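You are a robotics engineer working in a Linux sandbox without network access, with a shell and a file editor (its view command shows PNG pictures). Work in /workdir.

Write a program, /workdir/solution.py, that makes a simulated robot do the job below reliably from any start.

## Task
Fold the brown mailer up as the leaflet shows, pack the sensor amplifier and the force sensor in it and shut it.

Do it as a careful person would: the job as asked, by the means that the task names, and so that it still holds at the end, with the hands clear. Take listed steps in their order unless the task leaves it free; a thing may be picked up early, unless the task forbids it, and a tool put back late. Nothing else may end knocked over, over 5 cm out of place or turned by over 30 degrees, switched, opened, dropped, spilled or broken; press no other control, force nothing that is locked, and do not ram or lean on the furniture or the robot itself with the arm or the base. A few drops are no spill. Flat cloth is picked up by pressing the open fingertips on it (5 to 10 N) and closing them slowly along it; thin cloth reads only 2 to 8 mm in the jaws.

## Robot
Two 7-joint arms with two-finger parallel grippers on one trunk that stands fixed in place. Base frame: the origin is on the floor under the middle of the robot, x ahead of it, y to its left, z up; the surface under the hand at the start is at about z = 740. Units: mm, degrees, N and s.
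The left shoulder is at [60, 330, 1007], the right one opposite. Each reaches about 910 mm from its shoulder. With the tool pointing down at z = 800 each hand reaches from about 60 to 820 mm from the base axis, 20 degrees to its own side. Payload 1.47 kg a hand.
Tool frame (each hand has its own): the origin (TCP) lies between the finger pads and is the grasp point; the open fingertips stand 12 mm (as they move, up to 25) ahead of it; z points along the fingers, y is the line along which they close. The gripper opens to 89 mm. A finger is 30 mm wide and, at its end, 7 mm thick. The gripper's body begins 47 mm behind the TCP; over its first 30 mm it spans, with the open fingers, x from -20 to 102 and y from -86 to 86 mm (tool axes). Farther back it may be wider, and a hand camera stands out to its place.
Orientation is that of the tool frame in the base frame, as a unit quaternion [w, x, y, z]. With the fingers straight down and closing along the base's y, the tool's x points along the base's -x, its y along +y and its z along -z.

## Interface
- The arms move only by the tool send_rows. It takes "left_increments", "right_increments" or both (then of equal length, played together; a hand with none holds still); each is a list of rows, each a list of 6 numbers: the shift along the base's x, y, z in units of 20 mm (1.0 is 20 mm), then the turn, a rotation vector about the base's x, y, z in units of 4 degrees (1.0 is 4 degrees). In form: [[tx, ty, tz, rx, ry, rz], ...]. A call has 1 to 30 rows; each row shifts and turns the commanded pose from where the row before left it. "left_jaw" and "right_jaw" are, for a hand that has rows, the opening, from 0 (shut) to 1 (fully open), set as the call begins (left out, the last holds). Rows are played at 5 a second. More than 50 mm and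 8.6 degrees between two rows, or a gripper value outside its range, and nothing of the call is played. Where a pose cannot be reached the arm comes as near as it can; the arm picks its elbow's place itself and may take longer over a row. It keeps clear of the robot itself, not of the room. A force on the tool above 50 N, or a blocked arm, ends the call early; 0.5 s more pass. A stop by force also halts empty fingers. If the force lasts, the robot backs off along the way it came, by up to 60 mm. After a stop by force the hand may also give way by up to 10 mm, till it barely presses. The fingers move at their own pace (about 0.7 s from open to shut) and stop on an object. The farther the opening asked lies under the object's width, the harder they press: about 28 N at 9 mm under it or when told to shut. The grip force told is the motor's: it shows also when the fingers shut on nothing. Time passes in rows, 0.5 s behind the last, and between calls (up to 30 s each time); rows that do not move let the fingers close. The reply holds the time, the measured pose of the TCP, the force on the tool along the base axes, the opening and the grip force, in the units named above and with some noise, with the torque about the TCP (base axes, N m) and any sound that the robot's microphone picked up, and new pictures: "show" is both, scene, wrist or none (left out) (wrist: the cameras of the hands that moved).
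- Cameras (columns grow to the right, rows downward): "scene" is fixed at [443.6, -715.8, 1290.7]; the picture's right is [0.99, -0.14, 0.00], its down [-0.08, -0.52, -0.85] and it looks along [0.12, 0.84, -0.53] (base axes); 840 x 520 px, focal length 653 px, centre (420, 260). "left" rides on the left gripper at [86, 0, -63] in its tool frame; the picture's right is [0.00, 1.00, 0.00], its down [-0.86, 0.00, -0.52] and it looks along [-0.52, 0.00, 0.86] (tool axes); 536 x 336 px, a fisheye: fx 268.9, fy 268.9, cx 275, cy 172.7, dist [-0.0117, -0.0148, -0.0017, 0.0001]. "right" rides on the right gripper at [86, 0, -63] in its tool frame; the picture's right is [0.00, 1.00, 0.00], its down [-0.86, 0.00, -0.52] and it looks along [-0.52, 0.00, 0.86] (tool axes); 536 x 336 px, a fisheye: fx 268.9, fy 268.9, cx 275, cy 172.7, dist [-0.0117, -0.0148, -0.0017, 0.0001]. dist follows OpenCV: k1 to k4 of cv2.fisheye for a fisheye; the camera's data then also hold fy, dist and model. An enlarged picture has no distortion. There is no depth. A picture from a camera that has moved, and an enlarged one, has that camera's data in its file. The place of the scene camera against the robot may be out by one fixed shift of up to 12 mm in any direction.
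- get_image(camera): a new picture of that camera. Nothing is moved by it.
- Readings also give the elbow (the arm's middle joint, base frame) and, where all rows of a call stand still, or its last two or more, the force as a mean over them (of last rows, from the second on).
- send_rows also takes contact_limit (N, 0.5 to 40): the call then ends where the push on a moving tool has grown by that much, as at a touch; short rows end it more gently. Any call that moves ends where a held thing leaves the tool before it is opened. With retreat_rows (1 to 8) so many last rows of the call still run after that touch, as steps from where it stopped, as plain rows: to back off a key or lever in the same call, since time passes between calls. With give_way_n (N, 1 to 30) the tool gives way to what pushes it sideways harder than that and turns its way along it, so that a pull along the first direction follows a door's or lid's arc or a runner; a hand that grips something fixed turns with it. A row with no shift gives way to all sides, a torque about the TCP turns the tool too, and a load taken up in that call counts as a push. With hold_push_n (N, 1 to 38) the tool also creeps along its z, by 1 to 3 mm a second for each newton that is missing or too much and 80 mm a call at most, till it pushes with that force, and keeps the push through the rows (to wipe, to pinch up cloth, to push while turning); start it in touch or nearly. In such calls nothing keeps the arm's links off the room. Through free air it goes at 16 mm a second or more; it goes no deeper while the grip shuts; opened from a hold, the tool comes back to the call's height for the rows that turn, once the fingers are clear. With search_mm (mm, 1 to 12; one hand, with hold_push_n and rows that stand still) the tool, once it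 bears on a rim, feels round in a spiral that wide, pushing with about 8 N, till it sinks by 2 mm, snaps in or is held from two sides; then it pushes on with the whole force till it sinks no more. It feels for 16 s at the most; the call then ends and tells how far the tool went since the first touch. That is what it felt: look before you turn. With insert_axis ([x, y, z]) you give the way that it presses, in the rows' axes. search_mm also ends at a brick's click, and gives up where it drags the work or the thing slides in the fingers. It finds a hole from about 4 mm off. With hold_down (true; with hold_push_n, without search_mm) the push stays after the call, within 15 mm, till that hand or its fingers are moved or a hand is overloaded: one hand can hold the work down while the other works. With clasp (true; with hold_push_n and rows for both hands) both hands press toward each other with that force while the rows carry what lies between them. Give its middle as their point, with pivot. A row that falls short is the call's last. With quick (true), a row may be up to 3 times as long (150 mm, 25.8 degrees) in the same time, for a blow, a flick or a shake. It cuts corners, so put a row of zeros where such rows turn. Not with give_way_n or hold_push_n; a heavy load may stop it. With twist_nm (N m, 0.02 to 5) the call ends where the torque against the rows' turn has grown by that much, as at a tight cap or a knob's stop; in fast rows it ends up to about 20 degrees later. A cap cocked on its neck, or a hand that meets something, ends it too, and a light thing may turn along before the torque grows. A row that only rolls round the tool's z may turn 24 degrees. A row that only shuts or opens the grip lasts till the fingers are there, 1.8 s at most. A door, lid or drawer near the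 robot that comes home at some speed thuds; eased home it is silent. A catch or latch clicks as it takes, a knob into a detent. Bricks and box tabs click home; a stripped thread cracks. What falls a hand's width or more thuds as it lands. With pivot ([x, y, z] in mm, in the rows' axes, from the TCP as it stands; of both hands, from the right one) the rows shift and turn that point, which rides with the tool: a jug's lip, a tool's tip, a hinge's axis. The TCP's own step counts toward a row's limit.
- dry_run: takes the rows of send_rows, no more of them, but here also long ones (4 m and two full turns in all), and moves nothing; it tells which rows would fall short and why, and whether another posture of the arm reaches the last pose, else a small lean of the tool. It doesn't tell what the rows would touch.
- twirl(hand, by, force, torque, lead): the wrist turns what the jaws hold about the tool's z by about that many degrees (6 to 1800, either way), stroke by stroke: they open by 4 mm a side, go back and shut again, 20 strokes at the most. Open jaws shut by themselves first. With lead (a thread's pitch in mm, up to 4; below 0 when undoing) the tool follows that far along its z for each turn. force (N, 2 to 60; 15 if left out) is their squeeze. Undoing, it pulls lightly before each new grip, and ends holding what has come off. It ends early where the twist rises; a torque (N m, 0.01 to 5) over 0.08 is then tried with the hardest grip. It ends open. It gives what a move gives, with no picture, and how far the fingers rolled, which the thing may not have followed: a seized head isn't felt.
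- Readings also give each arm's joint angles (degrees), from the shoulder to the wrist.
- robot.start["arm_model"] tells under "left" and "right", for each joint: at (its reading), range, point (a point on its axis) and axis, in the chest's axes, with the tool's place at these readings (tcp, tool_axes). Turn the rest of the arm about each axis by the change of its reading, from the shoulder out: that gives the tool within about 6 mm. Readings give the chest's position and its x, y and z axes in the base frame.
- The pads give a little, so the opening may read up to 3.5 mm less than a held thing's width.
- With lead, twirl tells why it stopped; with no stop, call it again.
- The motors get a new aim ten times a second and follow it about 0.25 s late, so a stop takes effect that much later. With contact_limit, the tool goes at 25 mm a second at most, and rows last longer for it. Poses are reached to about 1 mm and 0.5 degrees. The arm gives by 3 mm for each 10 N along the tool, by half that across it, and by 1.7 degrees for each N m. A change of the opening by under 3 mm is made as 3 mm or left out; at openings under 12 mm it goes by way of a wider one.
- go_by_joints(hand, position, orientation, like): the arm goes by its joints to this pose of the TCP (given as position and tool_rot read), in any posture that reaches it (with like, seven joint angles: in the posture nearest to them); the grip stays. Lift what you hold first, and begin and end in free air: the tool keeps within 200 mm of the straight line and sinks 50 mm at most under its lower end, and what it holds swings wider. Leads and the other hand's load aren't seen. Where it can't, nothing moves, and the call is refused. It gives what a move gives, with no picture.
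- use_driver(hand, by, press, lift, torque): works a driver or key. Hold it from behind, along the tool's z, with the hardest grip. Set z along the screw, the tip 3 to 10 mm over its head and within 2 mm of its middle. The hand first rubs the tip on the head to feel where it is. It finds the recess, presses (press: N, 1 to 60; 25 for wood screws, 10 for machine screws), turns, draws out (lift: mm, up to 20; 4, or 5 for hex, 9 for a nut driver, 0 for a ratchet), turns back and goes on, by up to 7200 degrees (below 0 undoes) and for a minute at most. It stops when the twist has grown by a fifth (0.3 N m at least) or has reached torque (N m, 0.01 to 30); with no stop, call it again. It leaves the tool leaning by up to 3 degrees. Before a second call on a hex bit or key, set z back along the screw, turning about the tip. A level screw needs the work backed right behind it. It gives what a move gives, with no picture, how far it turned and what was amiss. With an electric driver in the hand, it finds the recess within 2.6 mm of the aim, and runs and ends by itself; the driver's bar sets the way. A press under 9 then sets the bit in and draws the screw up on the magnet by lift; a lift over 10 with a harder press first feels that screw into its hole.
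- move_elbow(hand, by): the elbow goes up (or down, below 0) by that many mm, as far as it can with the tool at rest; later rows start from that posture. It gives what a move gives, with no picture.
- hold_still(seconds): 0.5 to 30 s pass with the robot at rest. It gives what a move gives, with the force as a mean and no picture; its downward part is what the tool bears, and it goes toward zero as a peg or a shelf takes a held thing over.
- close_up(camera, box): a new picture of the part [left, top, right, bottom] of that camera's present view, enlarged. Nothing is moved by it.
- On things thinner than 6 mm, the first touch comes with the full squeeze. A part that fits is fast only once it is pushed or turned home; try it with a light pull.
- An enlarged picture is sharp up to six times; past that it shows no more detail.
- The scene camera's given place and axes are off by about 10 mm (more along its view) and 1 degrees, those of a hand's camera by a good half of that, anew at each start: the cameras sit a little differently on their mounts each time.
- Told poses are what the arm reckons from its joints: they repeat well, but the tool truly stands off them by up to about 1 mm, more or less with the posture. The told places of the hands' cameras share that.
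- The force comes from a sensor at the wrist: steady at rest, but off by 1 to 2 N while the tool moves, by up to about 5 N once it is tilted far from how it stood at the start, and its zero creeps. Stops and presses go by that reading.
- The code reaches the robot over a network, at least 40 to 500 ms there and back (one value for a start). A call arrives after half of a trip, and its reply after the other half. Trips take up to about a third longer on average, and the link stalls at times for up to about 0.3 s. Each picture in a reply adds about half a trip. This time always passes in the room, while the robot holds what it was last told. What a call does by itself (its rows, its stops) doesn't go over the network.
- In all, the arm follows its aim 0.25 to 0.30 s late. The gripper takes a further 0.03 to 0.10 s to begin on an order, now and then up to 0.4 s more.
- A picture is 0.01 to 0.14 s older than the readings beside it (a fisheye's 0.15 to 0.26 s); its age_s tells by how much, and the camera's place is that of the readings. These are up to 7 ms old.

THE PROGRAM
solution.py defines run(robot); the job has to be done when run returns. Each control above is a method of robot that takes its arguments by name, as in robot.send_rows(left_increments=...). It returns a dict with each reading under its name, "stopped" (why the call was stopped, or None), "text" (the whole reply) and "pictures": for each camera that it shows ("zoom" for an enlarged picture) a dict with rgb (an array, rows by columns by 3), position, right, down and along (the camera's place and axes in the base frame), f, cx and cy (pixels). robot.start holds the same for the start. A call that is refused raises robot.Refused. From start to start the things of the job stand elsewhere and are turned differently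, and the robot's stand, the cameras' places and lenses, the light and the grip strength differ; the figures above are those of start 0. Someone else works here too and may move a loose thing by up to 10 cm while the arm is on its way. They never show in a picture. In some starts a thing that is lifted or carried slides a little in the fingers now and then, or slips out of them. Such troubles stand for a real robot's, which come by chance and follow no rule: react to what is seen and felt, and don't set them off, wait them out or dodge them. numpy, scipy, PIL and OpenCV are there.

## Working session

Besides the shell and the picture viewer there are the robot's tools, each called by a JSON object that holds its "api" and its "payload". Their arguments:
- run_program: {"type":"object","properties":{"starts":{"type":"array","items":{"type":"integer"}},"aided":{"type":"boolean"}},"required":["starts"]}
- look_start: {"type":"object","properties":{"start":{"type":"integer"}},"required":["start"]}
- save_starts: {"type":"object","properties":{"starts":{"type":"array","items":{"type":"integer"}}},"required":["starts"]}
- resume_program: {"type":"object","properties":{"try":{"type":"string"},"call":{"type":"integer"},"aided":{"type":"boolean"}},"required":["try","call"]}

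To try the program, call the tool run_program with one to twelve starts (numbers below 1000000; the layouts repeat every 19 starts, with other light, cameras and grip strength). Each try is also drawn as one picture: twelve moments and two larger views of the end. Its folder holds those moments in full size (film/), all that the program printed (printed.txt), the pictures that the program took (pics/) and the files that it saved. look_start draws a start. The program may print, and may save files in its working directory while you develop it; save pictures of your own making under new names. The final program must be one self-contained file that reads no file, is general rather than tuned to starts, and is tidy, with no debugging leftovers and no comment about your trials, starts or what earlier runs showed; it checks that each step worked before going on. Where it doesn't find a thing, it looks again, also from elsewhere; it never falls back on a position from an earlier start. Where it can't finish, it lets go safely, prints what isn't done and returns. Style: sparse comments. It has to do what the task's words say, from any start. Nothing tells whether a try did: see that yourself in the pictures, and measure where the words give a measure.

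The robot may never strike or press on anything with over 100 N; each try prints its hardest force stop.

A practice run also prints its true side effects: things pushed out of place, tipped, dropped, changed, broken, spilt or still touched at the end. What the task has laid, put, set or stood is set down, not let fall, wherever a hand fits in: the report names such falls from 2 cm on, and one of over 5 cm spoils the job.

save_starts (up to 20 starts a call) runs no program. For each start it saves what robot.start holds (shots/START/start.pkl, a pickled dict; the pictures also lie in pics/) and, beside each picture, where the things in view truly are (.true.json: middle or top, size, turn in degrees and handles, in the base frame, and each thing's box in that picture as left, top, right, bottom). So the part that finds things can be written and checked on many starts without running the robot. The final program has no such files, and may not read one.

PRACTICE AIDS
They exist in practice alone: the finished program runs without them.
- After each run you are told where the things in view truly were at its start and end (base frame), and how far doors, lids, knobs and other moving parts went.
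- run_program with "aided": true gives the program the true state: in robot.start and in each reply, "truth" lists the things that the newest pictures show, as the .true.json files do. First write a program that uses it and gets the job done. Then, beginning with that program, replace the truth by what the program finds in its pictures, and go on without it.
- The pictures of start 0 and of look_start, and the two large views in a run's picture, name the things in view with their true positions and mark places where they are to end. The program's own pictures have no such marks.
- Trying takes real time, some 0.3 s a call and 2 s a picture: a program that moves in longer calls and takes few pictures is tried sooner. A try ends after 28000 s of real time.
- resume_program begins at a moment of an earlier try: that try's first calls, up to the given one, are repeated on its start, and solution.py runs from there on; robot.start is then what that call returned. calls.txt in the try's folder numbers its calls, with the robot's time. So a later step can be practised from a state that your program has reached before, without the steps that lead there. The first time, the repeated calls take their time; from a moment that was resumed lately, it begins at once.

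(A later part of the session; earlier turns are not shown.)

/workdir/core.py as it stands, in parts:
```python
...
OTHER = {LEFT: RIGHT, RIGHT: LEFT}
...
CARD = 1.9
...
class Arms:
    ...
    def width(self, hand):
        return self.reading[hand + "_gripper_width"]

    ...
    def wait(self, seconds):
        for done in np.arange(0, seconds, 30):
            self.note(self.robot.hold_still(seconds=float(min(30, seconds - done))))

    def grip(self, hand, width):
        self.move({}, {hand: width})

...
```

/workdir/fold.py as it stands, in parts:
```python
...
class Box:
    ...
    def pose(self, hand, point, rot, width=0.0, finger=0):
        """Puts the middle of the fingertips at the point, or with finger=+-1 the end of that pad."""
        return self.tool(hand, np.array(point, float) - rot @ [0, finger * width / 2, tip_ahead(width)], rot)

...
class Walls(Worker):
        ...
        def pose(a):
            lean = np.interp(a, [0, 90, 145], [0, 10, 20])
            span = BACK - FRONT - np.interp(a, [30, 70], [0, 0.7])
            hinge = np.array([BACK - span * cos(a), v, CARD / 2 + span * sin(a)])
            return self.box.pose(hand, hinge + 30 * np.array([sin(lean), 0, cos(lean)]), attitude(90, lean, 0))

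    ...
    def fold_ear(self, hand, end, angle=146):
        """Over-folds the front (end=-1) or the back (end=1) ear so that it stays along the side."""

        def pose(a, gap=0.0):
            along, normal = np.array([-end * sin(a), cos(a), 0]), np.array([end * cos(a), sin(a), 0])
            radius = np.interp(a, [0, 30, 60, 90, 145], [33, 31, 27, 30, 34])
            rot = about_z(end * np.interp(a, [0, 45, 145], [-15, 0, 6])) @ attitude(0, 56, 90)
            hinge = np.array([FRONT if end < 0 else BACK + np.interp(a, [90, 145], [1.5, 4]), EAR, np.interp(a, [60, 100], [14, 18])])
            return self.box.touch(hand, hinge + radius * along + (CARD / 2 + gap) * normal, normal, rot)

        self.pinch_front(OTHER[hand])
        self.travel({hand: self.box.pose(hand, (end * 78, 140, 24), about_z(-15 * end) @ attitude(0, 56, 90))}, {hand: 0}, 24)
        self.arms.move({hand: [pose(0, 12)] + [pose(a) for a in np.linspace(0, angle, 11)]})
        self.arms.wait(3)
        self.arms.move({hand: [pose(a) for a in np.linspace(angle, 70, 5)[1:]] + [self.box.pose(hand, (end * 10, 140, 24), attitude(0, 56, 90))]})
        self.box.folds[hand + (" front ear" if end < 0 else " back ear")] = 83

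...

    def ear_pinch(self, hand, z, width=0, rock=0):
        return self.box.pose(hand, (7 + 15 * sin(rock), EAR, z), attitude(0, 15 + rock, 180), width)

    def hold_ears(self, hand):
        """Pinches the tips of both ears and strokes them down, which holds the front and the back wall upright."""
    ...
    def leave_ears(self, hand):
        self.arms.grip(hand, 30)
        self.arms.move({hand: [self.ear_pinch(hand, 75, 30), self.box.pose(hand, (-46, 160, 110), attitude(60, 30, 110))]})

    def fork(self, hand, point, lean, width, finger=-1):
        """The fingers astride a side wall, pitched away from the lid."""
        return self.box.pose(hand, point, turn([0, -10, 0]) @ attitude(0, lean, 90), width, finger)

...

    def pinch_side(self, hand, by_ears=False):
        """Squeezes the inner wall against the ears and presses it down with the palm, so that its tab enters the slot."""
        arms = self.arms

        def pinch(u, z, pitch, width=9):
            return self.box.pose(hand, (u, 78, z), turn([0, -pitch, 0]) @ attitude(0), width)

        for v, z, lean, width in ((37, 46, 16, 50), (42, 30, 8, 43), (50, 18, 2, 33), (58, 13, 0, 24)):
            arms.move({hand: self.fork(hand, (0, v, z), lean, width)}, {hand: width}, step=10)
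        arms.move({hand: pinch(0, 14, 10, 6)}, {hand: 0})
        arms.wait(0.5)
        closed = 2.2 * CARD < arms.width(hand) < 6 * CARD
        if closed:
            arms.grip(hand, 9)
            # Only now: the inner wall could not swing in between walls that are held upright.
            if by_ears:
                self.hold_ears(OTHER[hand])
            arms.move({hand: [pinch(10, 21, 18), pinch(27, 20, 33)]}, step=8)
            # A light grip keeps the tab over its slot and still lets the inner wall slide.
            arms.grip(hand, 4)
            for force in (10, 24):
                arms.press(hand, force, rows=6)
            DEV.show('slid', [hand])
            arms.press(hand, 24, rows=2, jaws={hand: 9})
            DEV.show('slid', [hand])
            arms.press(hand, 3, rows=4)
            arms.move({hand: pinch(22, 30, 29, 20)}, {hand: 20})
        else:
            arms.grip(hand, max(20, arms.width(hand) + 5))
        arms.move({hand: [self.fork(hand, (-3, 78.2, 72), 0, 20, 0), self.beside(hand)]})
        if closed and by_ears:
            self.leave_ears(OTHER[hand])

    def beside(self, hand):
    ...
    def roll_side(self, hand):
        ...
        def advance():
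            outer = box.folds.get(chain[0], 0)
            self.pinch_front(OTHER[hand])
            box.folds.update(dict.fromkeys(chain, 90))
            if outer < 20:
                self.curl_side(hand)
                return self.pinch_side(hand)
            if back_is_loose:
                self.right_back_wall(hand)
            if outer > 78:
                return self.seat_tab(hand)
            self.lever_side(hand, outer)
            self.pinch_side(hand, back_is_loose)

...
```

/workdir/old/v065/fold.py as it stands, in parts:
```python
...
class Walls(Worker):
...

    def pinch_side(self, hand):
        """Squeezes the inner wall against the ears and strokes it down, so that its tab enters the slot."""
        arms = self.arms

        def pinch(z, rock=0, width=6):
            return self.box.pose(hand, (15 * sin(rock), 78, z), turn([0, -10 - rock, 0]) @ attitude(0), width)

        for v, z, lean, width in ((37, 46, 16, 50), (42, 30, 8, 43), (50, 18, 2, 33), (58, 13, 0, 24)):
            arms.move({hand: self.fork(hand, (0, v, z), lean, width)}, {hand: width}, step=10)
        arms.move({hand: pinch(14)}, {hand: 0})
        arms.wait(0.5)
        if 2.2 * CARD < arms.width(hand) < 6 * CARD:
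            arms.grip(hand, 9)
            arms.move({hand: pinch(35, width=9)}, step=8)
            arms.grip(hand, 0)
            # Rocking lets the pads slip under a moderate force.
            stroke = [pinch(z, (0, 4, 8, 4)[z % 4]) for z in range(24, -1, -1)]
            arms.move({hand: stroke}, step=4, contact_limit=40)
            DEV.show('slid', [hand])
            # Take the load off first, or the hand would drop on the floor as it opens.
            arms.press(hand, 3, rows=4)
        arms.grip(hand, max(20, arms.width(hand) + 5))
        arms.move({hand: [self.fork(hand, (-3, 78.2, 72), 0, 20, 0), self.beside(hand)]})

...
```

```bash
cd /workdir && cat core.py job.py devx.py x17.py rp.sh ex.sh fin.sh
```

```text
"""Fold the brown mailer, pack the amplifier and the force sensor in it, and shut it."""
from contextlib import suppress

import cv2
import numpy as np
from scipy import ndimage
from scipy.spatial.transform import Rotation

LEFT, RIGHT = "left", "right"
SIDE = {LEFT: 1, RIGHT: -1}
OTHER = {LEFT: RIGHT, RIGHT: LEFT}
FINGERS_DOWN = np.diag([-1.0, 1.0, -1.0])
UP = np.array([0.0, 0.0, 1.0])
FULL = 89.0
PLATE = 6.5
CARD = 1.9
TABLE = 740.0
POSTURE = [15, -10, -5, 120, 0, 70, -75]
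LENS, SIGHT = np.array([86.0, 0.0, -63.0]), np.array([-0.358, 0.0, 0.934])


class Unfinished(Exception):
    pass


class Blocked(Unfinished):
    pass


def sin(deg):
    return np.sin(np.radians(deg))


def cos(deg):
    return np.cos(np.radians(deg))


def turn(vector_deg):
    return Rotation.from_rotvec(vector_deg, degrees=True).as_matrix()


def turn_between(a, b):
    return Rotation.from_matrix(b @ a.T).as_rotvec(degrees=True)


def about_z(deg):
    return turn([0, 0, deg])


def tip_ahead(width):
    """How far the fingertips stand ahead of the TCP at this opening."""
    return np.sqrt(55.0 ** 2 - (width / 2 - 9) ** 2) - 29.8


def tip_reach(rot, direction, width=0.0):
    """How far the fingertips stand out from their middle in that direction."""
    x, y, z = rot.T @ direction
    return 12 * abs(x) + (width / 2 + PLATE) * abs(y) + 4 * (np.hypot(x, z) - z)


def attitude(yaw, lean=0.0, toward=0.0):
    """Fingers down, rolled by yaw, the wrist leaning toward a compass direction."""
    return turn([-lean * sin(toward), lean * cos(toward), 0]) @ about_z(yaw) @ FINGERS_DOWN


def split_attitude(hand, rot):
    """Yaw (within the wrist's range), lean and its direction; the inverse of attitude."""
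    up = -rot[:, 2]
    lean, toward = np.degrees(np.arccos(np.clip(up[2], -1, 1))), np.degrees(np.arctan2(up[1], up[0]))
    flat = rot.T @ attitude(0, lean, toward)
    yaw = np.degrees(np.arctan2(flat[1, 0], flat[0, 0]))
    return SIDE[hand] * ((SIDE[hand] * yaw + 70) % 360 - 70), lean, toward


def blend(hand, a, b, t):
    (ya, la, ta), (yb, lb, tb) = split_attitude(hand, a[1]), split_attitude(hand, b[1])
    lean = (1 - t) * la * np.array([cos(ta), sin(ta)]) + t * lb * np.array([cos(tb), sin(tb)])
    rot = attitude(ya + t * (yb - ya), np.hypot(*lean), np.degrees(np.arctan2(lean[1], lean[0])))
    tip = (1 - t) * (a[0] + 24 * a[1][:, 2]) + t * (b[0] + 24 * b[1][:, 2])
    return tip - 24 * rot[:, 2], rot


def raised(pose, by):
    return pose[0] + by * UP, pose[1]


def spare_reach(hand, pose):
    """How much farther the arm could stretch at this pose."""
    along = pose[1][:, 2]
    wrist = pose[0] - 247 * along - [60, 330 * SIDE[hand], 1007]
    return 640 - np.hypot(wrist @ along, np.linalg.norm(np.cross(wrist, along)) - 76)


def increments(poses):
    return np.array([np.r_[(b[0] - a[0]) / 20, turn_between(a[1], b[1]) / 4] for a, b in zip(poses, poses[1:])])


class Arms:
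    """Turns poses (TCP position, rotation matrix) into rows and keeps track of the commanded poses."""

    def __init__(self, robot):
        self.robot = robot
        self.reading = dict(robot.start)
        self.aim = {hand: self.pose(hand) for hand in SIDE}
        self.clicks = 0

    def note(self, reply):
        self.reading.update(reply)
        self.clicks += any("heard" in line and "click" in line for line in reply["text"].splitlines())

    def pose(self, hand):
        w, x, y, z = self.reading[hand + "_tool_rot"]
        return np.array(self.reading[hand + "_position"], float), Rotation.from_quat([x, y, z, w]).as_matrix()

    def force(self, hand):
        return np.array(self.reading[hand + "_ft_force"], float)

    def width(self, hand):
        return self.reading[hand + "_gripper_width"]

    def shifted(self, hand, by):
        return self.aim[hand][0] + by, self.aim[hand][1]

    def subdivide(self, paths, step):
        poses = {hand: [self.aim[hand]] for hand in paths}
        for i in range(max(map(len, paths.values()))):
            ends = {hand: (poses[hand][-1], path[min(i, len(path) - 1)]) for hand, path in paths.items()}
            count = 1
            while True:
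                legs = {hand: [a] + [blend(hand, a, b, k / count) for k in range(1, count)] + [b] for hand, (a, b) in ends.items()}
                rows = np.vstack([increments(leg) for leg in legs.values()])
                size = (np.linalg.norm(rows.reshape(-1, 2, 3), axis=2) / [step / 20, 2.1]).max()
                if size <= 1.001:
                    break
                count = max(count + 1, int(count * size))
            for hand, leg in legs.items():
                poses[hand] += leg[1:]
        return {hand: path[1:] for hand, path in poses.items()}

    def move(self, paths, jaws=None, step=40.0, **options):
        """Plays the paths of one or both hands together; tells whether they ran to their end."""
        jaws = jaws or {}
        paths = {hand: path if isinstance(path, list) else [path] for hand, path in paths.items()}
        for hand in jaws:
            paths.setdefault(hand, [self.aim[hand]])
        options.update({hand + "_jaw": min(1.0, width / FULL) for hand, width in jaws.items()})
        restarts = 0
        while any(paths.values()):
            paths = self.subdivide(paths, step)
            batch = {hand: path[:30] for hand, path in paths.items()}
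            rows = {hand + "_increments": increments([self.aim[hand]] + part).tolist() for hand, part in batch.items()}
            self.note(self.robot.send_rows(**rows, **options))
            stopped, pushing = self.reading["stopped"], "hold_push_n" in options
            if stopped:
                self.aim.update({hand: self.pose(hand) for hand in batch})
                if "as was asked" in stopped:
                    return False
                # Open fingers that were merely pushed apart also count as having let something go.
                if "left the tool" not in stopped or restarts == 3:
                    raise Blocked("a hand ran into something")
                restarts += 1
                misses = sum(np.linalg.norm([pose[0] - self.aim[hand][0] for pose in part], axis=1) for hand, part in batch.items())
                paths = {hand: path[int(np.argmin(misses)):] for hand, path in paths.items()}
            elif all([self.settle(hand, part[-1], pushing) for hand, part in batch.items()]):
                paths = {hand: path[30:] for hand, path in paths.items()}
            elif restarts >= 2:
                return False
            else:
                restarts += 1
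                paths = {hand: path[len(batch[hand]) - 1:] for hand, path in paths.items()}
        return True

    def settle(self, hand, goal, pushing):
        """Works out the commanded pose after a call; tells whether the hand got to its goal."""
        position, rot = self.pose(hand)
        miss, twist = position - goal[0], turn_between(goal[1], rot)
        give = self.force(hand) * [0.15, 0.15, 0.3]
        if pushing:
            self.aim[hand] = position - give, goal[1]
        elif hand + " hand out of reach" in self.reading["text"] or np.linalg.norm(miss - give) > 12 or np.linalg.norm(twist) > 8:
            self.aim[hand] = position, rot
            return np.linalg.norm(miss) < 2 and np.linalg.norm(twist) < 2
        elif np.linalg.norm(self.force(hand)) < 1.5:
            self.aim[hand] = goal[0] + 0.5 * miss, turn(0.5 * twist) @ goal[1]
        else:
            self.aim[hand] = goal
        return True

    def go_by_joints(self, hand, pose):
        """Goes there in the usual posture, whichever way the wrist was wound."""
        x, y, z, w = Rotation.from_matrix(pose[1]).as_quat()
        try:
            self.note(self.robot.go_by_joints(hand=hand, position=list(pose[0]), orientation=[w, x, y, z], like=POSTURE))
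        except self.robot.Refused:
            self.move({hand: pose})
        else:
            self.aim[hand] = self.pose(hand)

    def wait(self, seconds):
        for done in np.arange(0, seconds, 30):
            self.note(self.robot.hold_still(seconds=float(min(30, seconds - done))))

    def grip(self, hand, width):
        self.move({}, {hand: width})

    def press(self, hand, force, path=None, along=(0, 0, -1), rows=5, **options):
        path = path or [self.aim[hand]] * rows
        return self.move({hand: path}, hold_push_n=force, insert_axis=[float(x) for x in along], **options)

    def let_up(self, hand):
        """Ends a press. Its aim lies some way under the surface, so the hand rises straight."""
        self.move({hand: self.shifted(hand, 26 * UP)}, step=20)
        self.aim[hand] = self.pose(hand)

    def back_off(self, hand, by):
        return self.move({hand: self.shifted(hand, -by * self.aim[hand][1][:, 2])})

    def let_go(self):
        """Sets down what the hands carry, opens them and draws them back and up."""
        for hand in sorted(SIDE, key=lambda hand: -self.pose(hand)[0][2]):
            position, rot = self.aim[hand] = self.pose(hand)
            wide = self.width(hand) > 30
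            with suppress(Blocked):
                if wide and self.reading[hand + "_grasp_force"] > 10:
                    self.move({hand: (np.r_[position[:2], TABLE + 20], rot)}, step=5, contact_limit=4)
                self.grip(hand, FULL if wide else self.width(hand) + 12)
            with suppress(Blocked):
                if self.aim[hand][0][2] < TABLE + 140:
                    self.back_off(hand, 70)
                    self.move({hand: self.shifted(hand, [0, 60 * SIDE[hand], 60])})



WORK = np.array([470.0, -55.0, 0.0])
RESTING = {hand: (np.array([440, 270 * side, 1000.0]), attitude(90 * side)) for hand, side in SIDE.items()}
BLANK = [panel[3] for panel in PANELS.values()]
HANDS_ROOM = strip(-135, 130, -310, 310)
TABLE_LOOKS = [(560, -35, 165, 0, 5, 0, 390), (670, -45, 200, 0, 5, 180, 330)]
SPARE_LOOKS = [(440, -45, 230, 0, 10, 0, 380), (600, -45, 330, 0, 0, 0, 350), (720, -45, 140, 0, 12, 180, 350)]


class Job:
    def __init__(self, robot):
        self.arms, self.box = Arms(robot), Box()
        self.eyes = Eyes(self.arms)
        self.walls, self.packer, self.lid = (kind(self.arms, self.eyes, self.box) for kind in (Walls, Packer, Lid))
        self.items = Item("sensor amplifier", amplifiers, 42, 41, 55), Item("force sensor", force_sensors, 50, 25, 30)
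        self.table = None

    def survey(self):
        """Finds the flat blank, the items and the bare table. The blank also shows how the cameras sit."""
        for attempt in range(4):
            views = [view for look in TABLE_LOOKS + SPARE_LOOKS[:attempt] for view in self.eyes.look_at_table(*look)]
            place = search_blank(views)
            x, y = np.clip(place[:2] + 50 * about_z(place[2])[:2, 0], (450, -130), (570, 80))
            views += self.eyes.look_at_table(x, y, 0, 90, 45, 90, 280) + self.eyes.look_at_table(x, y, 140, 180, 0, 0, 170)
            self.box.place, self.box.folds, share = fit_mailer(views, place, {}, mounts=list(self.eyes.mounts.values()))
            for item in self.items:
                item.spot = item.see(views)
                DEV.item(item)
            DEV.compare(self.box.place, {}, (), share, views)
            if share > 0.5 and all(item.spot is not None for item in self.items):
                self.table = TableMap(views)
                # From here on the mailer is seen from the sides, as in these two pictures.
                for view in views[-4:-2]:
                    view.mount += view.pose_error
                return
        raise Unfinished("the blank and the two items were not all found")

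    def packing_place(self):
        """Well on the table, and near its free right side, so that the left forearm has room too."""
        return np.array([np.clip(self.table.front_edge + 62, WORK[0], 510), np.clip(self.table.right_edge + 285, -115, WORK[1]), 0])

    def unwind(self):
        for hand in sorted(SIDE, key=lambda hand: SIDE[hand] * self.arms.aim[hand][0][1]):
            self.arms.go_by_joints(hand, RESTING[hand])

    def lay_out(self):
        """Slides the blank to where both hands reach it and clears the room around it."""
        for _ in range(10):
            self.unwind()
            self.survey()
            self.walls.travel({hand: raised(self.arms.aim[hand], 100) for hand in SIDE})
            table, place = self.table, self.box.place
            in_place = np.all(np.abs(place - WORK) < (22, 22, 10))
            room = table.clearance([place if in_place else WORK, WORK, self.packing_place()], BLANK + [HANDS_ROOM])
            path = room if in_place else table.clearance(np.linspace(place, WORK, 12), BLANK)
            blank = table.clearance([place], BLANK)

            def hinders(item):
                cell = table.cell(item.spot)
                if in_place:
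                    return room[cell] < item.room or self.packer.plan_grasp(item)[2] != PACKING_LEAN
                rides_along = blank[cell] < -8 and np.linalg.norm(item.spot[:2] - place[:2]) > 110 + item.radius
                return path[cell] < item.room and not rides_along

            in_way = list(filter(hinders, self.items))
            for item in in_way:
                apart = [np.linalg.norm(table.points[..., :2] - other.spot[:2], axis=2) > 120 for other in self.items if other is not item]
                self.packer.park(item, table, (path > item.room + 6) & apart[0], room < item.room + 6)
            if in_way:
                self.walls.travel({hand: raised(self.arms.aim[hand], 100) for hand in SIDE})
            elif in_place:
                return self.unwind()
            else:
                self.walls.drag(WORK)
        raise Unfinished("the blank could not be brought within reach")

    def raise_walls(self):
        walls = self.walls
        for _ in range(3):
            if walls.raise_front(RIGHT) and walls.carry(RIGHT, WORK):
                break
            walls.travel({hand: raised(self.arms.aim[hand], 100) for hand in SIDE})
            self.lay_out()
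        else:
            raise Unfinished("the front wall would not come up")
        walls.measure([LEFT], ("front",))
        walls.fold_until("back", 64, lambda: walls.swing(RIGHT), [LEFT], ("lid",))
        walls.fold_until("front", 76, lambda: walls.crease_front(RIGHT), [LEFT], ("back", "lid"))
        walls.pinch_front(RIGHT)
        walls.carry(RIGHT, self.packing_place())
        walls.measure([LEFT], ("back", "lid"))

    def fold_ears(self):
        walls = self.walls
        for hand in (LEFT, RIGHT):
            walls.pinch_front(OTHER[hand])
            walls.measure([hand], ("back", "lid"))
            walls.fold_until(hand + " back ear", 68, lambda: walls.fold_ear(hand, 1), [hand], ("back", "lid"))
            walls.fold_until(hand + " front ear", 68, lambda: walls.fold_ear(hand, -1), [hand], ("back", "lid"))

    def roll_sides(self):
        walls = self.walls
        walls.fold_until("back", 79, lambda: walls.right_back_wall(RIGHT), [RIGHT], ("lid",))
        for hand in (RIGHT, LEFT):
            walls.pinch_front(OTHER[hand])
            walls.measure([hand], ("back", "lid"))
            walls.roll_side(hand)

    def pack(self):
        first, second = self.items
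        self.packer.pack(first, 1)
        self.packer.pack(second, -np.sign(self.box.from_base([*first.spot[:2], 0])[1]))

    def fold_flaps(self):
        lid = self.lid
        lid.fold_until("left wing", 74, lambda: lid.fold_held_wing(LEFT), [LEFT], ("lid",), **HIGH_VIEW)
        lid.fold_until("tuck", 55, lambda: lid.fold_tuck(LEFT), [LEFT], ("lid",), **HIGH_VIEW)
        lid.fold_until("right wing", 74, lambda: lid.fold_free_wing(RIGHT), list(SIDE), ("lid",), **HIGH_VIEW)

    def shut(self):
        lid = self.lid
        lid.fold_until("lid", 70, lambda: lid.close(RIGHT), list(SIDE), **HIGH_VIEW)
        lid.fold_until("lid", 80, lambda: lid.press_shut(RIGHT), [RIGHT], **LOW_VIEW)

    def stand_clear(self):
        self.lid.travel(RESTING)


def run(robot):
    job = Job(robot)
    DEV.attach(robot, job)
    steps = [
        ("laying the blank out", job.lay_out),
        ("raising the front and back wall", job.raise_walls),
        ("folding the ears in", job.fold_ears),
        ("rolling the side walls over", job.roll_sides),
        ("packing the amplifier and the force sensor", job.pack),
        ("folding the lid's wings and tuck", job.fold_flaps),
        ("shutting the lid", job.shut),
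        ("taking the hands clear", job.stand_clear),
    ]
    steps = DEV.steps(steps)
    for index, (_, step) in enumerate(steps):
        try:
            step()
        except (Unfinished, robot.Refused) as reason:
            job.arms.let_go()
            print("Stopped because %s. Not done: %s." % (reason, "; ".join(name for name, _ in steps[index:])))
            return
    print("The mailer is folded, packed and shut.")

np.set_printoptions(precision=1, suppress=True, linewidth=200)
from scipy.spatial import cKDTree
def short(n):
    return n[13:].replace('left ', 'L').replace('right ', 'R').replace(' wall', '').replace('wall ', '').replace('front ear', 'fe').replace('back ear', 'be').replace('lid wing', 'wing').replace(' flap', '')
FIX={'front wall':(-46,0),'back wall':(46.2,0),'left outer wall':(0,80.7),'right outer wall':(0,-80.7)}
def hand_points(w):
    t=tip_ahead(w);B=[((-20,20),(-50,50),(-80,-47)),((-37,37),(-50,50),(-165,-80)),((-57,-30),(-16,16),(-122,-77)),((79,105),(-13,13),(-93,-67)),((-42,42),(-42,42),(-290,-165))]
    for s in (1,-1):
        for x,a,b,d0,d1 in ((14,0,6.5,0,39),(9,0,12.5,7,42),(14,0,18,42,55),(14,10,50,60,72)):
            B.append(((-x,x),sorted((s*(w/2+a),s*(w/2+b))),(t-d1,t-d0)))
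    return np.vstack([np.stack(np.meshgrid(*[np.linspace(a,b,2+int((b-a)/14)) for a,b in box]),-1).reshape(-1,3) for box in B])
FIX.update({'lid':(104.2,0)})
import builtins
_dev=open('dev.txt','w') if __name__!='solution' or not __import__('os').path.exists('rp.sh') else None
def print(*a,**k):
    if _dev: builtins.print(*a,file=_dev,flush=True,**k)
    if str(a[0]).startswith(('Stopped','The mailer')) or not _dev: builtins.print(*a,**k)
class Dev:
    FIRST,LAST,STATE=0,9,None
    def attach(s,robot,job):
        import json
        s.r=robot;s.job=job;s.a=arms=job.arms;s.box=job.box;s.T={};s.fresh={};s.gap=s.slack=s.near=999;s.n=0;s.log=open('log.txt','w');s.jl=open('joints.txt','w')
        s.aided='truth' in robot.start;s.Refused=robot.Refused
        for n in('send_rows','hold_still','get_image','go_by_joints','move_elbow'):
            def wrap(n):
                f=getattr(robot,n)
                def g(**k):
                    rep=f(**k);s.n+=1
                    if n=='send_rows': s.jl.write(json.dumps([s.n,rep['left_joint angles'],rep['right_joint angles'],rep['left_elbow'],rep['right_elbow']])+'\n');s.jl.flush()
                    if n=='get_image':
                        for t in rep.get('truth') or []: s.T[t['name']]=t;s.fresh[t['name']]=t
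                    else:
                        if n!='hold_still': s.fresh={}
                        extra=[l[:110] for l in rep['text'].split('\n') if l and 'stops so far' not in l and 'trunk or arm so far' not in l and not l.startswith(('left_','right_','clock','chest','left joints','right joints'))]
                        if extra: print('  #%d'%s.n,' | '.join(extra).replace('; the commanded pose is now the measured one','').replace('stopped in ',''))
                    return rep
                return g
            setattr(s,n,wrap(n))
        arms.robot=s
        om=arms.move
        def move(paths,jaws=None,**k):
            s.check(paths,jaws or {})
            ok=om(paths,jaws,**k)
            if not ok and 'contact_limit' not in k : print('  !! #%d'%s.n,list(paths),(arms.reading['stopped'] or 'astray')[:100],[(arms.pose(h)[0]-(p[-1] if isinstance(p,list) else p)[0]) for h,p in paths.items()])
            return ok
        arms.move=move
    def steps(s,steps):
        import pickle,base64
        job=s.job
        if s.STATE:
            st=pickle.loads(base64.b64decode(s.STATE));job.box.place,job.box.folds=st['place'],st['folds']
            for h in SIDE: job.eyes.mounts[h][:]=st['mounts'][h]
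            for i,p in zip(job.items,st['spots']): i.spot=p
            job.arms.aim=st['aim'];s.n=st['n']
            if st['edge']: job.table=type('T',(),dict(zip(('front_edge','right_edge'),np.r_[st['edge'],-265])))
        def wrap(k,name,f):
            def g():
                st=dict(place=job.box.place,folds=job.box.folds,mounts=job.eyes.mounts,spots=[i.spot for i in job.items],aim=job.arms.aim,edge=job.table and (job.table.front_edge,job.table.right_edge),n=s.n)
                open('state%d.txt'%k,'wb').write(base64.b64encode(pickle.dumps(st)))
                print('== %d %s #%d t%.0f'%(k,f.__name__,s.n,s.a.reading['clock']),'gap %.0f slack %.0f'%(s.gap,s.slack));s.gap=s.slack=999
                f()
            return name,g
        return [wrap(k,*x) for k,x in enumerate(steps)][s.FIRST:s.LAST+1]
    def check(s,paths,jaws):
        if not paths: return
        P=s.a.subdivide({h:p if isinstance(p,list) else [p] for h,p in paths.items()},40)
        H={h:hand_points(jaws.get(h,s.a.width(h))) for h in SIDE}
        for i in range(len(list(P.values())[0])):
            q={h:P[h][i] if h in P else s.a.aim[h] for h in SIDE}
            if np.linalg.norm(q[LEFT][0]-q[RIGHT][0])<330:
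                W={h:H[h]@q[h][1].T+q[h][0] for h in SIDE}
                s.gap=min(s.gap,cKDTree(W[LEFT]).query(W[RIGHT],distance_upper_bound=100)[0].min()+s.n*1e-6)
                if s.gap<12 and getattr(s,'warned',0)!=s.n and abs(s.gap-cKDTree(W[LEFT]).query(W[RIGHT])[0].min())<.01: s.warned=s.n;print('  gap #%d row %d %.0f'%(s.n+1,i,s.gap),list(P))
            for h in P: s.slack=min(s.slack,spare_reach(h,q[h]))
    def true_place(s):
        A=[];B=[];m=s.fresh.get('brown mailer')
        for t in s.fresh.values():
            n=t['name'][13:]
            if n in FIX and (n!='lid' or 'back' not in s.box.folds): A.append(FIX[n]);B.append(t['pivot'][:2])
        if m is None: return np.full(3,np.nan)
        A=np.array(A+[(0,0)],float);B=np.array(B+[m['centre'][:2]],float);a=(m['yaw']+180)%180-90
        if len(A)>2:
            x=A-A.mean(0);y=B-B.mean(0)
            a=np.clip((a+np.degrees(np.arctan2((x[:,0]*y[:,1]-x[:,1]*y[:,0]).sum(),(x*y).sum())))/2,a-.5,a+.5)
        return np.r_[(B-A@about_z(a)[:2,:2].T).mean(0),a]
    def compare(s,place,folds,free,share,views=None):
        import json
        t=s.true_place();A={t['name'][13:].replace(' wall','').replace(' flap','').replace('lid wing','wing'):t['now'] for t in s.fresh.values() if 'now' in t}
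        print('#%d'%s.n,place,'err',place-t if s.aided else '','q%.2f'%share,' '.join('%s %.0f'%(n,folds[n])+('/%.0f'%A[n] if n in A else '') for n in free))
        s.log.write(json.dumps(dict(n=s.n,place=list(place),folds=folds,true=list(t),angles=A,prior=[list(s.box.place),s.box.folds],mounts={h:list(m) for h,m in s.job.eyes.mounts.items()}))+'\n');s.log.flush()
        new={short('brown mailer '+n):round(a) for n,a in A.items() if n not in free}
        old=getattr(s,'old',{});ch={n:a for n,a in new.items() if abs(a-old.get(n,0))>1.5};s.old={**old,**ch}
        if ch: print('    ',' '.join('%s %d'%x for x in sorted(ch.items())))
    def item(s,item):
        t=s.T.get(item.name)
        print('   ',item.name[:6],item.spot,(item.spot-[*t['centre'][:2],0 if item.round else item.spot[2]-((item.spot[2]-t['yaw']+90)%180-90)]) if t and item.spot is not None else '')
    def held(s,item,seen,aim):
        t=s.fresh.get(item.name)
        print('    held',None if seen is None else seen-aim,t and (np.array(t['centre'][:2])-aim[:2],t['tilt']))
    def say(s,*a): print('   ',*a)
    def show(s,tag='',hands=(LEFT,RIGHT)):
        o=[]
        for h in hands:
            p,R=s.a.pose(h);w=s.a.width(h);q=s.box.from_base(p+tip_ahead(w)*R[:,2])
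            if q[2]<130: o.append('%s %s F%s w%.1f'%(h[0].upper(),q,about_z(-s.box.place[2])@s.a.force(h),w))
        print('  ',tag,*[' '.join(x.split()) for x in o])
DEV=Dev()
def ang(tag,hand,names=('outer wall','wall top','inner wall')):
    s=DEV;s.fresh={};want=['brown mailer '+hand+' '+n for n in names]+['brown mailer back wall']
    for c in (OTHER[hand],'scene',hand):
        s.get_image(camera=c)
        if all(w in s.fresh for w in want[:-1]): break
    p,R=s.a.pose(hand);w=s.a.width(hand);q=s.box.from_base(p+tip_ahead(w)*R[:,2])
    print('  ',tag,[s.fresh[w]['now'] if w in s.fresh else None for w in want],q,'F',about_z(-s.box.place[2])@s.a.force(hand),'w',w,'g',s.a.reading[hand+'_grasp_force'])
NAMES=lambda hand:[hand+' '+n for n in ('outer wall','wall top','inner wall')]+['back wall']
def angs(tag,hand,names):
    s=DEV;s.fresh={};want=['brown mailer '+n for n in names]
    for c in (OTHER[hand],'scene'):
        s.get_image(camera=c)
        if all(w in s.fresh for w in want[:2]): break
    p,R=s.a.pose(hand);w=s.a.width(hand);q=s.box.from_base(p+tip_ahead(w)*R[:,2])
    print('  @%d'%s.n,tag,[s.fresh[w]['now'] if w in s.fresh else None for w in want],q,'F',about_z(-s.box.place[2])@s.a.force(hand),'w',w,'g',s.a.reading[hand+'_grasp_force'])
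def show(tag='',hands=(LEFT,RIGHT),f=DEV.show):
    if tag in('slid','seat'): angs(tag,hands[0],NAMES(hands[0]))
    else: f(tag,hands)
DEV.show=show
def pinch_side(self,hand,*a,f=Walls.pinch_side):
    f(self,hand,*a)
    angs('after',hand,NAMES(hand))
Walls.pinch_side=pinch_side
# sh rp.sh [first last [rundir]] : development build
cat core.py see.py fold.py lid.py pack.py job.py devx.py > solution.py
if [ -n "$1" ]; then echo "Dev.FIRST,Dev.LAST=$1,$2" >> solution.py; fi
if [ -n "$3" ]; then echo "Dev.STATE='$(cat $3/state$1.txt)'" >> solution.py; python3 -c "
import pickle,base64;print('resume at call',pickle.loads(base64.b64decode(open('$3/state$1.txt').read()))['n'])"; fi
python3 -m pyflakes solution.py 2>/dev/null; python3 -c "import solution"
# sh ex.sh xN.py [first last rundir]
cat core.py see.py fold.py lid.py pack.py job.py devx.py $1 > solution.py
if [ -n "$2" ]; then echo "Dev.FIRST,Dev.LAST=$2,$3" >> solution.py; fi
if [ -n "$4" ]; then echo "Dev.STATE='$(cat $4/state$2.txt)'" >> solution.py; python3 -c "
import pickle,base64;print('resume at call',pickle.loads(base64.b64decode(open('$4/state$2.txt').read()))['n'])"; fi
python3 -m pyflakes solution.py 2>/dev/null | grep -v redefinition; python3 -c "import solution"
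# sh fin.sh : final build without the development hooks
cat core.py see.py fold.py lid.py pack.py job.py | grep -v "DEV\." | python3 -c "
import sys,re
print(re.sub(r'\n{4,}','\n\n\n',sys.stdin.read()).rstrip())" > solution.py
python3 -m pyflakes solution.py; python3 -c "import solution"; wc -l solution.py
```

```bash
cd /workdir && sed -n 66,162p fold.py
```

```text
        eased = self.arms.shifted(hand, self.arms.force(hand) * [0.3, 0.3, 0])
        self.arms.press(hand, force, [eased] * 3, hold_down=True)

    def locate(self, views, free=()):
        """Takes the mailer's place and its free folds from the pictures, if the model fits them."""
        box, ears = self.box, [name for name in free if name.endswith("ear")]
        free = [name for name in free if name not in ears]
        fits = [fit_mailer(views, box.place, box.folds, free, reaches=(12, 6, 3, 3))]
        if fits[0][2] < 0.72:
            fits.append(fit_mailer(views, search_place(views, box.place, box.folds), box.folds, free))
        place, folds, _ = max(fits, key=lambda fit: fit[2])
        searched = search_folds(views, place, folds, free)
        if any(abs(searched[name] - folds[name]) > 12 for name in free):
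            fits.append(fit_mailer(views, place, searched, free))
            DEV.say('other folds', [(name, round(folds[name]), round(fits[-1][1][name])) for name in free], np.array([100 * fit[2] for fit in fits]))
        place, folds, share = max(fits, key=lambda fit: fit[2])
        folds.update({name: fold_by_cut_edge(views, place, folds, name) for name in ears})
        DEV.compare(place, folds, free + ears, share, views)
        if share > 0.5:
            box.place, box.folds = place, folds
        return share > 0.5

    def measure(self, hands, free=(), **view):
        """Looks at the mailer from the sides."""
        for shift in ((0, 0, 0), (-25, 0, 40), (0, 0, 90)):
            poses = {hand: self.box.view(hand, **view) for hand in hands}
            self.travel({hand: (position + shift, rot) for hand, (position, rot) in poses.items()}, {hand: 0 for hand in hands}, 120)
            for hand in hands:
                if self.arms.width(hand) > 4:
                    self.arms.grip(hand, FULL)
                    self.arms.grip(hand, 0)
            views = self.eyes.look(hands)
            if self.locate(views, free):
                return views
        raise Unfinished("the mailer is not as it should be")

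    def repeat(self, action, worked, failure, tries=3):
        for _ in range(tries):
            try:
                action()
            except Blocked:
                self.arms.let_go()
            if worked():
                return
        raise Unfinished(failure)

    def fold_until(self, name, least, fold, hands, free=(), **view):
        """Folds again until the pictures show that the panel stays at this angle or beyond."""

        def worked():
            self.measure(hands, (name, *free), **view)
            return self.box.folds[name] >= least

        self.repeat(fold, worked, "the %s panel would not stay folded" % name)

    def has_card(self, hand):
        return 0.8 < self.arms.width(hand) < 4


class Walls(Worker):
    def drag(self, place):
        """Slides the flat blank with the open fingers.

        It follows about half of the stroke, and it turns only while it slides; hence the small circles.
        """
        arms, box = self.arms, self.box
        hand = LEFT if box.place[1] > -20 else RIGHT
        miss = place - box.place
        stroke = np.r_[miss[:2], 0] * min(1.8, 160 / np.linalg.norm(miss[:2]))
        twist = np.clip(2.2 * miss[2], -70, 70)
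        start = box.to_base((0, 0, CARD + tip_ahead(80))) - stroke / 4
        circle = min(10, abs(twist) / 4)
        path = [(start + t * stroke + circle * np.array([cos(720 * t) - 1, sin(720 * t), 0]), attitude(45 * SIDE[hand] + (t - 0.5) * twist))
                for t in np.linspace(0, 1, 25)]
        self.travel({OTHER[hand]: (np.array([430, 330 * SIDE[OTHER[hand]], 950.0]), attitude(90 * SIDE[OTHER[hand]]))})
        self.travel({hand: raised(path[0], 15)}, {hand: 80})
        arms.move({hand: raised(path[0], 3)}, step=10)
        arms.press(hand, 6, rows=4)
        arms.press(hand, 6, [raised(pose, arms.aim[hand][0][2] - start[2]) for pose in path])
        arms.let_up(hand)
        arms.move({hand: raised(arms.aim[hand], 120)})

    def pinch_pose(self, hand, v=40):
        return self.box.pose(hand, front_point(90, 30, v), attitude(90))

    def pad_pose(self, hand, u, height):
        return self.box.pose(hand, (u, 40, height), attitude(90, 3, 180), 40, 1)

    def feel_table(self, hand):
        """The told height at which the pad would meet the table, felt on the mailer's base."""
        on_card = self.pad_pose(hand, 0, CARD)
        self.travel({hand: raised(on_card, 10)}, {hand: 40}, 60)
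        self.arms.move({hand: raised(on_card, 3)}, step=10)
        self.arms.press(hand, 3, rows=8)
        height = self.arms.pose(hand)[0][2] - on_card[0][2]
        self.arms.let_up(hand)
        DEV.say('table', height)
```

```bash
cd /workdir && ls runs | tail -30 && for s in 114 107 36 117; do echo "--- $s"; ls -d runs/076_start$s 2>/dev/null && sed -n '/^== 2/,$p' runs/076_start$s/dev.txt | cut -c1-170 | head -40; done
```

```text
069_start107
070_start107
071_start107
072_start107
073_start110
073_start111
073_start112
073_start113
073_start114
073_start115
073_start116
073_start117
073_start118
073_start119
073_start120
073_start121
074_start107
074_start114
074_start117
074_start36
075_start36
076_start107
076_start114
076_start130
076_start131
076_start132
076_start133
076_start134
076_start135
077_start114
--- 114
runs/076_start114
== 2 fold_ears #185 t322 gap 14 slack 28
#188 [469.  -80.2  -0.1] err [-0.8 -0.9  0.2] q1.04 back 72/72 lid -1/-0
#195 [468.9 -80.7  -0.4] err [-1.1 -1.2  0.4] q1.03 back 75/75 lid -0/-0 left back ear 80/80
#202 [468.9 -80.8  -0.4] err [-1.1 -1.2  0.4] q1.02 back 75/75 lid -0/-0 left front ear 84/84
     Lbe 80
#210 [467.8 -78.4  -0.3] err [-1.1  0.6 -0.3] q0.98 back 75/74 lid -1/-0
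     Lfe 84
#217 [468.2 -78.5  -0.3] err [-0.7  0.5 -0.3] q0.98 back 76/75 lid -0/-0 right back ear 80/80
#224 [468.3 -78.4  -0.3] err [-0.7  0.5 -0.3] q0.99 back 76/75 lid -1/-0 right front ear 82/83
     Rbe 80
== 3 roll_sides #224 t413 gap 84 slack 153
#230 [468.5 -78.4  -0.4] err [-0.4  0.6 -0.4] q1.02 back 84/83 lid -1/0
     Rfe 83 Rwing 2
#233 [468.5 -78.3  -0.3] err [-0.5  0.7 -0.3] q1.02 back 84/83 lid -1/0
  @253 slid [90.4, 70.2, 110.0, 78.8] [ 27.1 -78.2  23.3] F [-5.7 -5.8 23.1] w 6.7 g 6.9
  @255 slid [90.4, 72.4, 104.9, 78.9] [ 27.  -76.9  22. ] F [-4.2 -5.  22.7] w 8.9 g 1.2
  @259 after [51.3, 40.0, 67.5, 78.4] [ -31.7 -130.6   98.6] F [-0.3 -0.4 -0.8] w 20.4 g 0.1
    other folds [('right outer', 83, 51), ('right top', 90, 83), ('right inner', 90, 85), ('back', 79, 79), ('lid', -1, -1)] [62.  26.7 72.5]
#262 [469.2 -78.6  -0.4] err [-0.1  0.8 -0.1] q0.72 right outer 51 right top 83/40 right inner 85/68 back 79/78 lid -1/-1
  @281 slid [90.4, 76.2, 104.1, 79.6] [ 27.3 -77.1  22.9] F [-5.8 -6.8 23.8] w 6.7 g 6.3
  @283 slid [90.5, 79.5, 99.7, 79.8] [ 27.  -76.   21.5] F [-4.7 -6.6 24. ] w 8.9 g 1.3
  @287 after [51.4, 42.6, 68.6, 79.8] [ -30.5 -129.9   99.6] F [-0.1 -0.1 -0.5] w 20.4 g 0.0
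    other folds [('right outer', 80, 51), ('right top', 90, 86), ('right inner', 90, 88), ('back', 81, 81), ('lid', -1, -1)] [59.5 61.3 80. ]
#290 [469.1 -78.7  -0.4] err [ 0.1  0.8 -0. ] q0.80 right outer 51 right top 86/43 right inner 88/69 back 81/80 lid -1/-0
  @309 slid [90.4, 77.4, 102.9, 79.8] [ 26.7 -77.4  23.2] F [-4.8 -7.3 23.8] w 6.7 g 6.6
  @311 slid [90.5, 80.5, 98.7, 80.0] [ 26.6 -76.3  22. ] F [-2.4 -5.5 20.9] w 8.9 g 0.8
  @315 after [51.2, 43.0, 68.2, 79.7] [ -30.4 -130.1   99.6] F [ 0.  -0.2 -0.8] w 19.7 g 0.0
    other folds [('right outer', 81, 50), ('right top', 90, 86), ('right inner', 90, 89), ('back', 80, 80), ('lid', -1, -1)] [59.3 60.9 78.2]
#318 [469.3 -78.7  -0.4] err [ 0.3  0.7 -0.1] q0.78 right outer 50 right top 86/43 right inner 89/68 back 80/80 lid -1/-0
  @337 slid [90.3, 82.4, 98.0, 80.5] [ 26.8 -77.5  23.1] F [-4.9 -6.9 23.2] w 6.7 g 6.6
  @339 slid [90.5, 84.9, 94.4, 80.9] [ 26.3 -76.   21.7] F [-3.2 -6.1 23. ] w 9.1 g 1.2
  @343 after [89.5, 79.4, 99.8, 81.2] [ -30.8 -129.8   99. ] F [-0.6 -0.  -0.7] w 19.7 g 0.0
#346 [469.1 -78.8  -0.4] err [ 0.1  0.6 -0. ] q0.99 right outer 88 right top 90/79 right inner 90/100 back 82/81 lid -0/0
     Rfe 89
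  #354 heard: click
  @355 seat [90.5, 96.4, 83.9, 89.9] [ -2.3 -66.9  49.5] F [-2.5 -2.7 13.8] w 0.0 g 23.0
#360 [468.3 -79.5  -0.4] err [-1.  -0.2 -0.3] q0.98 right outer 90/90 lid 3
     Rbe 89 Rinner 84 Rtop 95
#366 [467.7 -81.3  -0.5] err [-0.5 -1.5  0.1] q1.04 back 91/90 lid 1/1
     Router 90 front 88
--- 107
runs/076_start107
== 2 fold_ears #205 t338 gap 15 slack 26
#208 [469.2 -55.7  -0.1] err [ 0.2 -0.6 -0.1] q1.07 back 72/72 lid -0/-0
#215 [469.4 -55.2  -0.1] err [ 0.5 -0.2 -0.2] q1.05 back 75/74 lid -0/-0 left back ear 82/82
#222 [469.5 -55.7  -0.1] err [ 0.6 -0.7 -0.1] q1.05 back 74/74 lid 0/-0 left front ear 82/82
     Lbe 82
#230 [469.2 -54.3  -0.1] err [ 0.3  0.6 -0.1] q1.02 back 74/74 lid -1/-0
     Lfe 82
#237 [469.2 -54.2  -0.1] err [0.3 0.5 0. ] q1.03 back 76/76 lid -1/-0 right back ear 82/82
#244 [469.  -54.   -0.2] err [ 0.   0.9 -0.2] q1.04 back 76/76 lid -0/-0 right front ear 82/81
     Rbe 82
== 3 roll_sides #244 t422 gap 84 slack 155
#250 [469.2 -54.   -0.2] err [ 0.3  0.9 -0.2] q1.06 back 84/83 lid -1/-0
     Rfe 81 Rwing 2
#253 [469.2 -54.1  -0.3] err [ 0.3  0.8 -0.2] q1.06 back 84/83 lid -1/-0
  @273 slid [89.9, 66.8, 113.3, 80.1] [ 24.3 -74.7  18.2] F [-11.   -6.2  24. ] w 7.2 g 6.6
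  @275 slid [89.7, 68.1, 109.5, 80.1] [ 24.5 -74.2  17.7] F [-8.4 -4.1 22.2] w 9.2 g 0.1
  @279 after [50.5, 44.6, 66.4, 79.7] [ -27.4 -130.9  100.2] F [-0.5  0.4 -0.4] w 20.0 g 0.0
    other folds [('right outer', 89, 50), ('right top', 90, 83), ('right inner', 90, 86), ('back', 81, 81), ('lid', -2, -2)] [54.9 17.4 71.9]
#282 [469.2 -54.3  -0.1] err [ 0.3  0.7 -0.1] q0.72 right outer 50 right top 83/45 right inner 86/66 back 81/80 lid -2/-1
     Rfe 84
  @301 slid [90.1, 87.1, 93.3, 81.3] [ 27.7 -77.7  22. ] F [-5.1 -7.7 24.1] w 6.8 g 5.8
  #302 heard: click
  @303 slid [90.5, 87.4, 91.9, 81.5] [ 27.5 -76.2  21.1] F [-4.5 -6.8 23.4] w 9.2 g 1.1
  @307 after [89.5, 87.1, 92.2, 87.8] [ -31.  -130.9   99.4] F [-0.9  0.3 -0.5] w 19.6 g 0.0
#310 [468.1 -56.   -0.1] err [-0.9 -1.1 -0.1] q0.97 right outer 90 lid 1/0
     Rfe 89 Rinner 92 Rtop 87 back 88
#318 [468.4 -56.3  -0. ] err [ 0.4 -1.2 -0.1] q1.04 back 89/88 lid 0/0
     Rbe 89 Router 90
  #336 heard: click
  @338 slid [90.4, 95.2, 85.2, None] [26.9 77.7 21.5] F [-4.9  9.1 23.8] w 6.8 g 5.5
  @340 slid [90.4, 95.2, 84.6, None] [26.9 76.5 20.6] F [-3.5  8.  23.5] w 8.8 g 0.1
  @344 after [89.5, 95.2, None, 89.1] [-29.7 129.7 100.4] F [0.3 0.1 0.1] w 19.6 g 0.0
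#347 [466.4 -55.5  -0.1] err [-1.6 -0.4 -0.2] q1.01 left outer 89 lid 4/0
     Lfe 89 Ltop 95 front 89
The mailer is folded, packed and shut.
--- 36
--- 117
```

```bash
cd /workdir && mkdir -p old/c11 && cp core.py see.py fold.py lid.py pack.py job.py old/c11/ && python3 - <<'E'
import re
s=open('fold.py').read()
a=s.index("    def ear_pinch(self");b=s.index("    def fork(self")
s=s[:a]+s[b:]
s=s.replace("def pinch_side(self, hand, by_ears=False):","def pinch_side(self, hand):")
s=s.replace("""        closed = 2.2 * CARD < arms.width(hand) < 6 * CARD
        if closed:
            arms.grip(hand, 9)
            # Only now: the inner wall could not swing in between walls that are held upright.
            if by_ears:
                self.hold_ears(OTHER[hand])
""","""        if 2.2 * CARD < arms.width(hand) < 6 * CARD:
            arms.grip(hand, 9)
""")
s=s.replace("""        if closed and by_ears:
            self.leave_ears(OTHER[hand])
""","")
s=s.replace("self.pinch_side(hand, back_is_loose)","self.pinch_side(hand)")
s=s.replace("""[pose(a) for a in np.linspace(0, angle, 11)]})
        self.arms.wait(3)
""","""[pose(a) for a in np.linspace(0, angle, 11)]})
        self.arms.wait(12)
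""")
s=s.replace('" back ear")] = 83','" back ear")] = 86')
open('fold.py','w').write(s)
E
diff old/c11/fold.py fold.py; sh ex.sh x17.py 0 3
```

```text
297c297
<         self.arms.wait(3)
---
>         self.arms.wait(12)
299c299
<         self.box.folds[hand + (" front ear" if end < 0 else " back ear")] = 83
---
>         self.box.folds[hand + (" front ear" if end < 0 else " back ear")] = 86
309,330d308
<     def ear_pinch(self, hand, z, width=0, rock=0):
<         return self.box.pose(hand, (7 + 15 * sin(rock), EAR, z), attitude(0, 15 + rock, 180), width)
< 
<     def hold_ears(self, hand):
<         """Pinches the tips of both ears and strokes them down, which holds the front and the back wall upright."""
<         arms = self.arms
<         self.unpinch(hand)
<         self.travel({hand: self.ear_pinch(hand, 70, 30)}, {hand: 30}, 100)
<         arms.move({hand: self.ear_pinch(hand, 26, 30)}, step=15)
<         arms.move({hand: self.ear_pinch(hand, 26)}, {hand: 0})
<         arms.wait(0.5)
<         if self.has_card(hand):
<             # Rocking lets the pads slip under a moderate force.
<             arms.move({hand: [self.ear_pinch(hand, z, 0, (0, 4, 8, 4)[z % 4]) for z in range(24, 7, -1)]}, step=4, contact_limit=30)
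<             arms.press(hand, 3, rows=4)
<             self.box.folds.update(front=90, back=90)
<         DEV.show('ears', [hand])
< 
<     def leave_ears(self, hand):
<         self.arms.grip(hand, 30)
<         self.arms.move({hand: [self.ear_pinch(hand, 75, 30), self.box.pose(hand, (-46, 160, 110), attitude(60, 30, 110))]})
< 
371c349
<     def pinch_side(self, hand, by_ears=False):
---
>     def pinch_side(self, hand):
382,383c360
<         closed = 2.2 * CARD < arms.width(hand) < 6 * CARD
<         if closed:
---
>         if 2.2 * CARD < arms.width(hand) < 6 * CARD:
385,387d361
<             # Only now: the inner wall could not swing in between walls that are held upright.
<             if by_ears:
<                 self.hold_ears(OTHER[hand])
401,402d374
<         if closed and by_ears:
<             self.leave_ears(OTHER[hand])
443c415
<             self.pinch_side(hand, back_is_loose)
---
>             self.pinch_side(hand)
```

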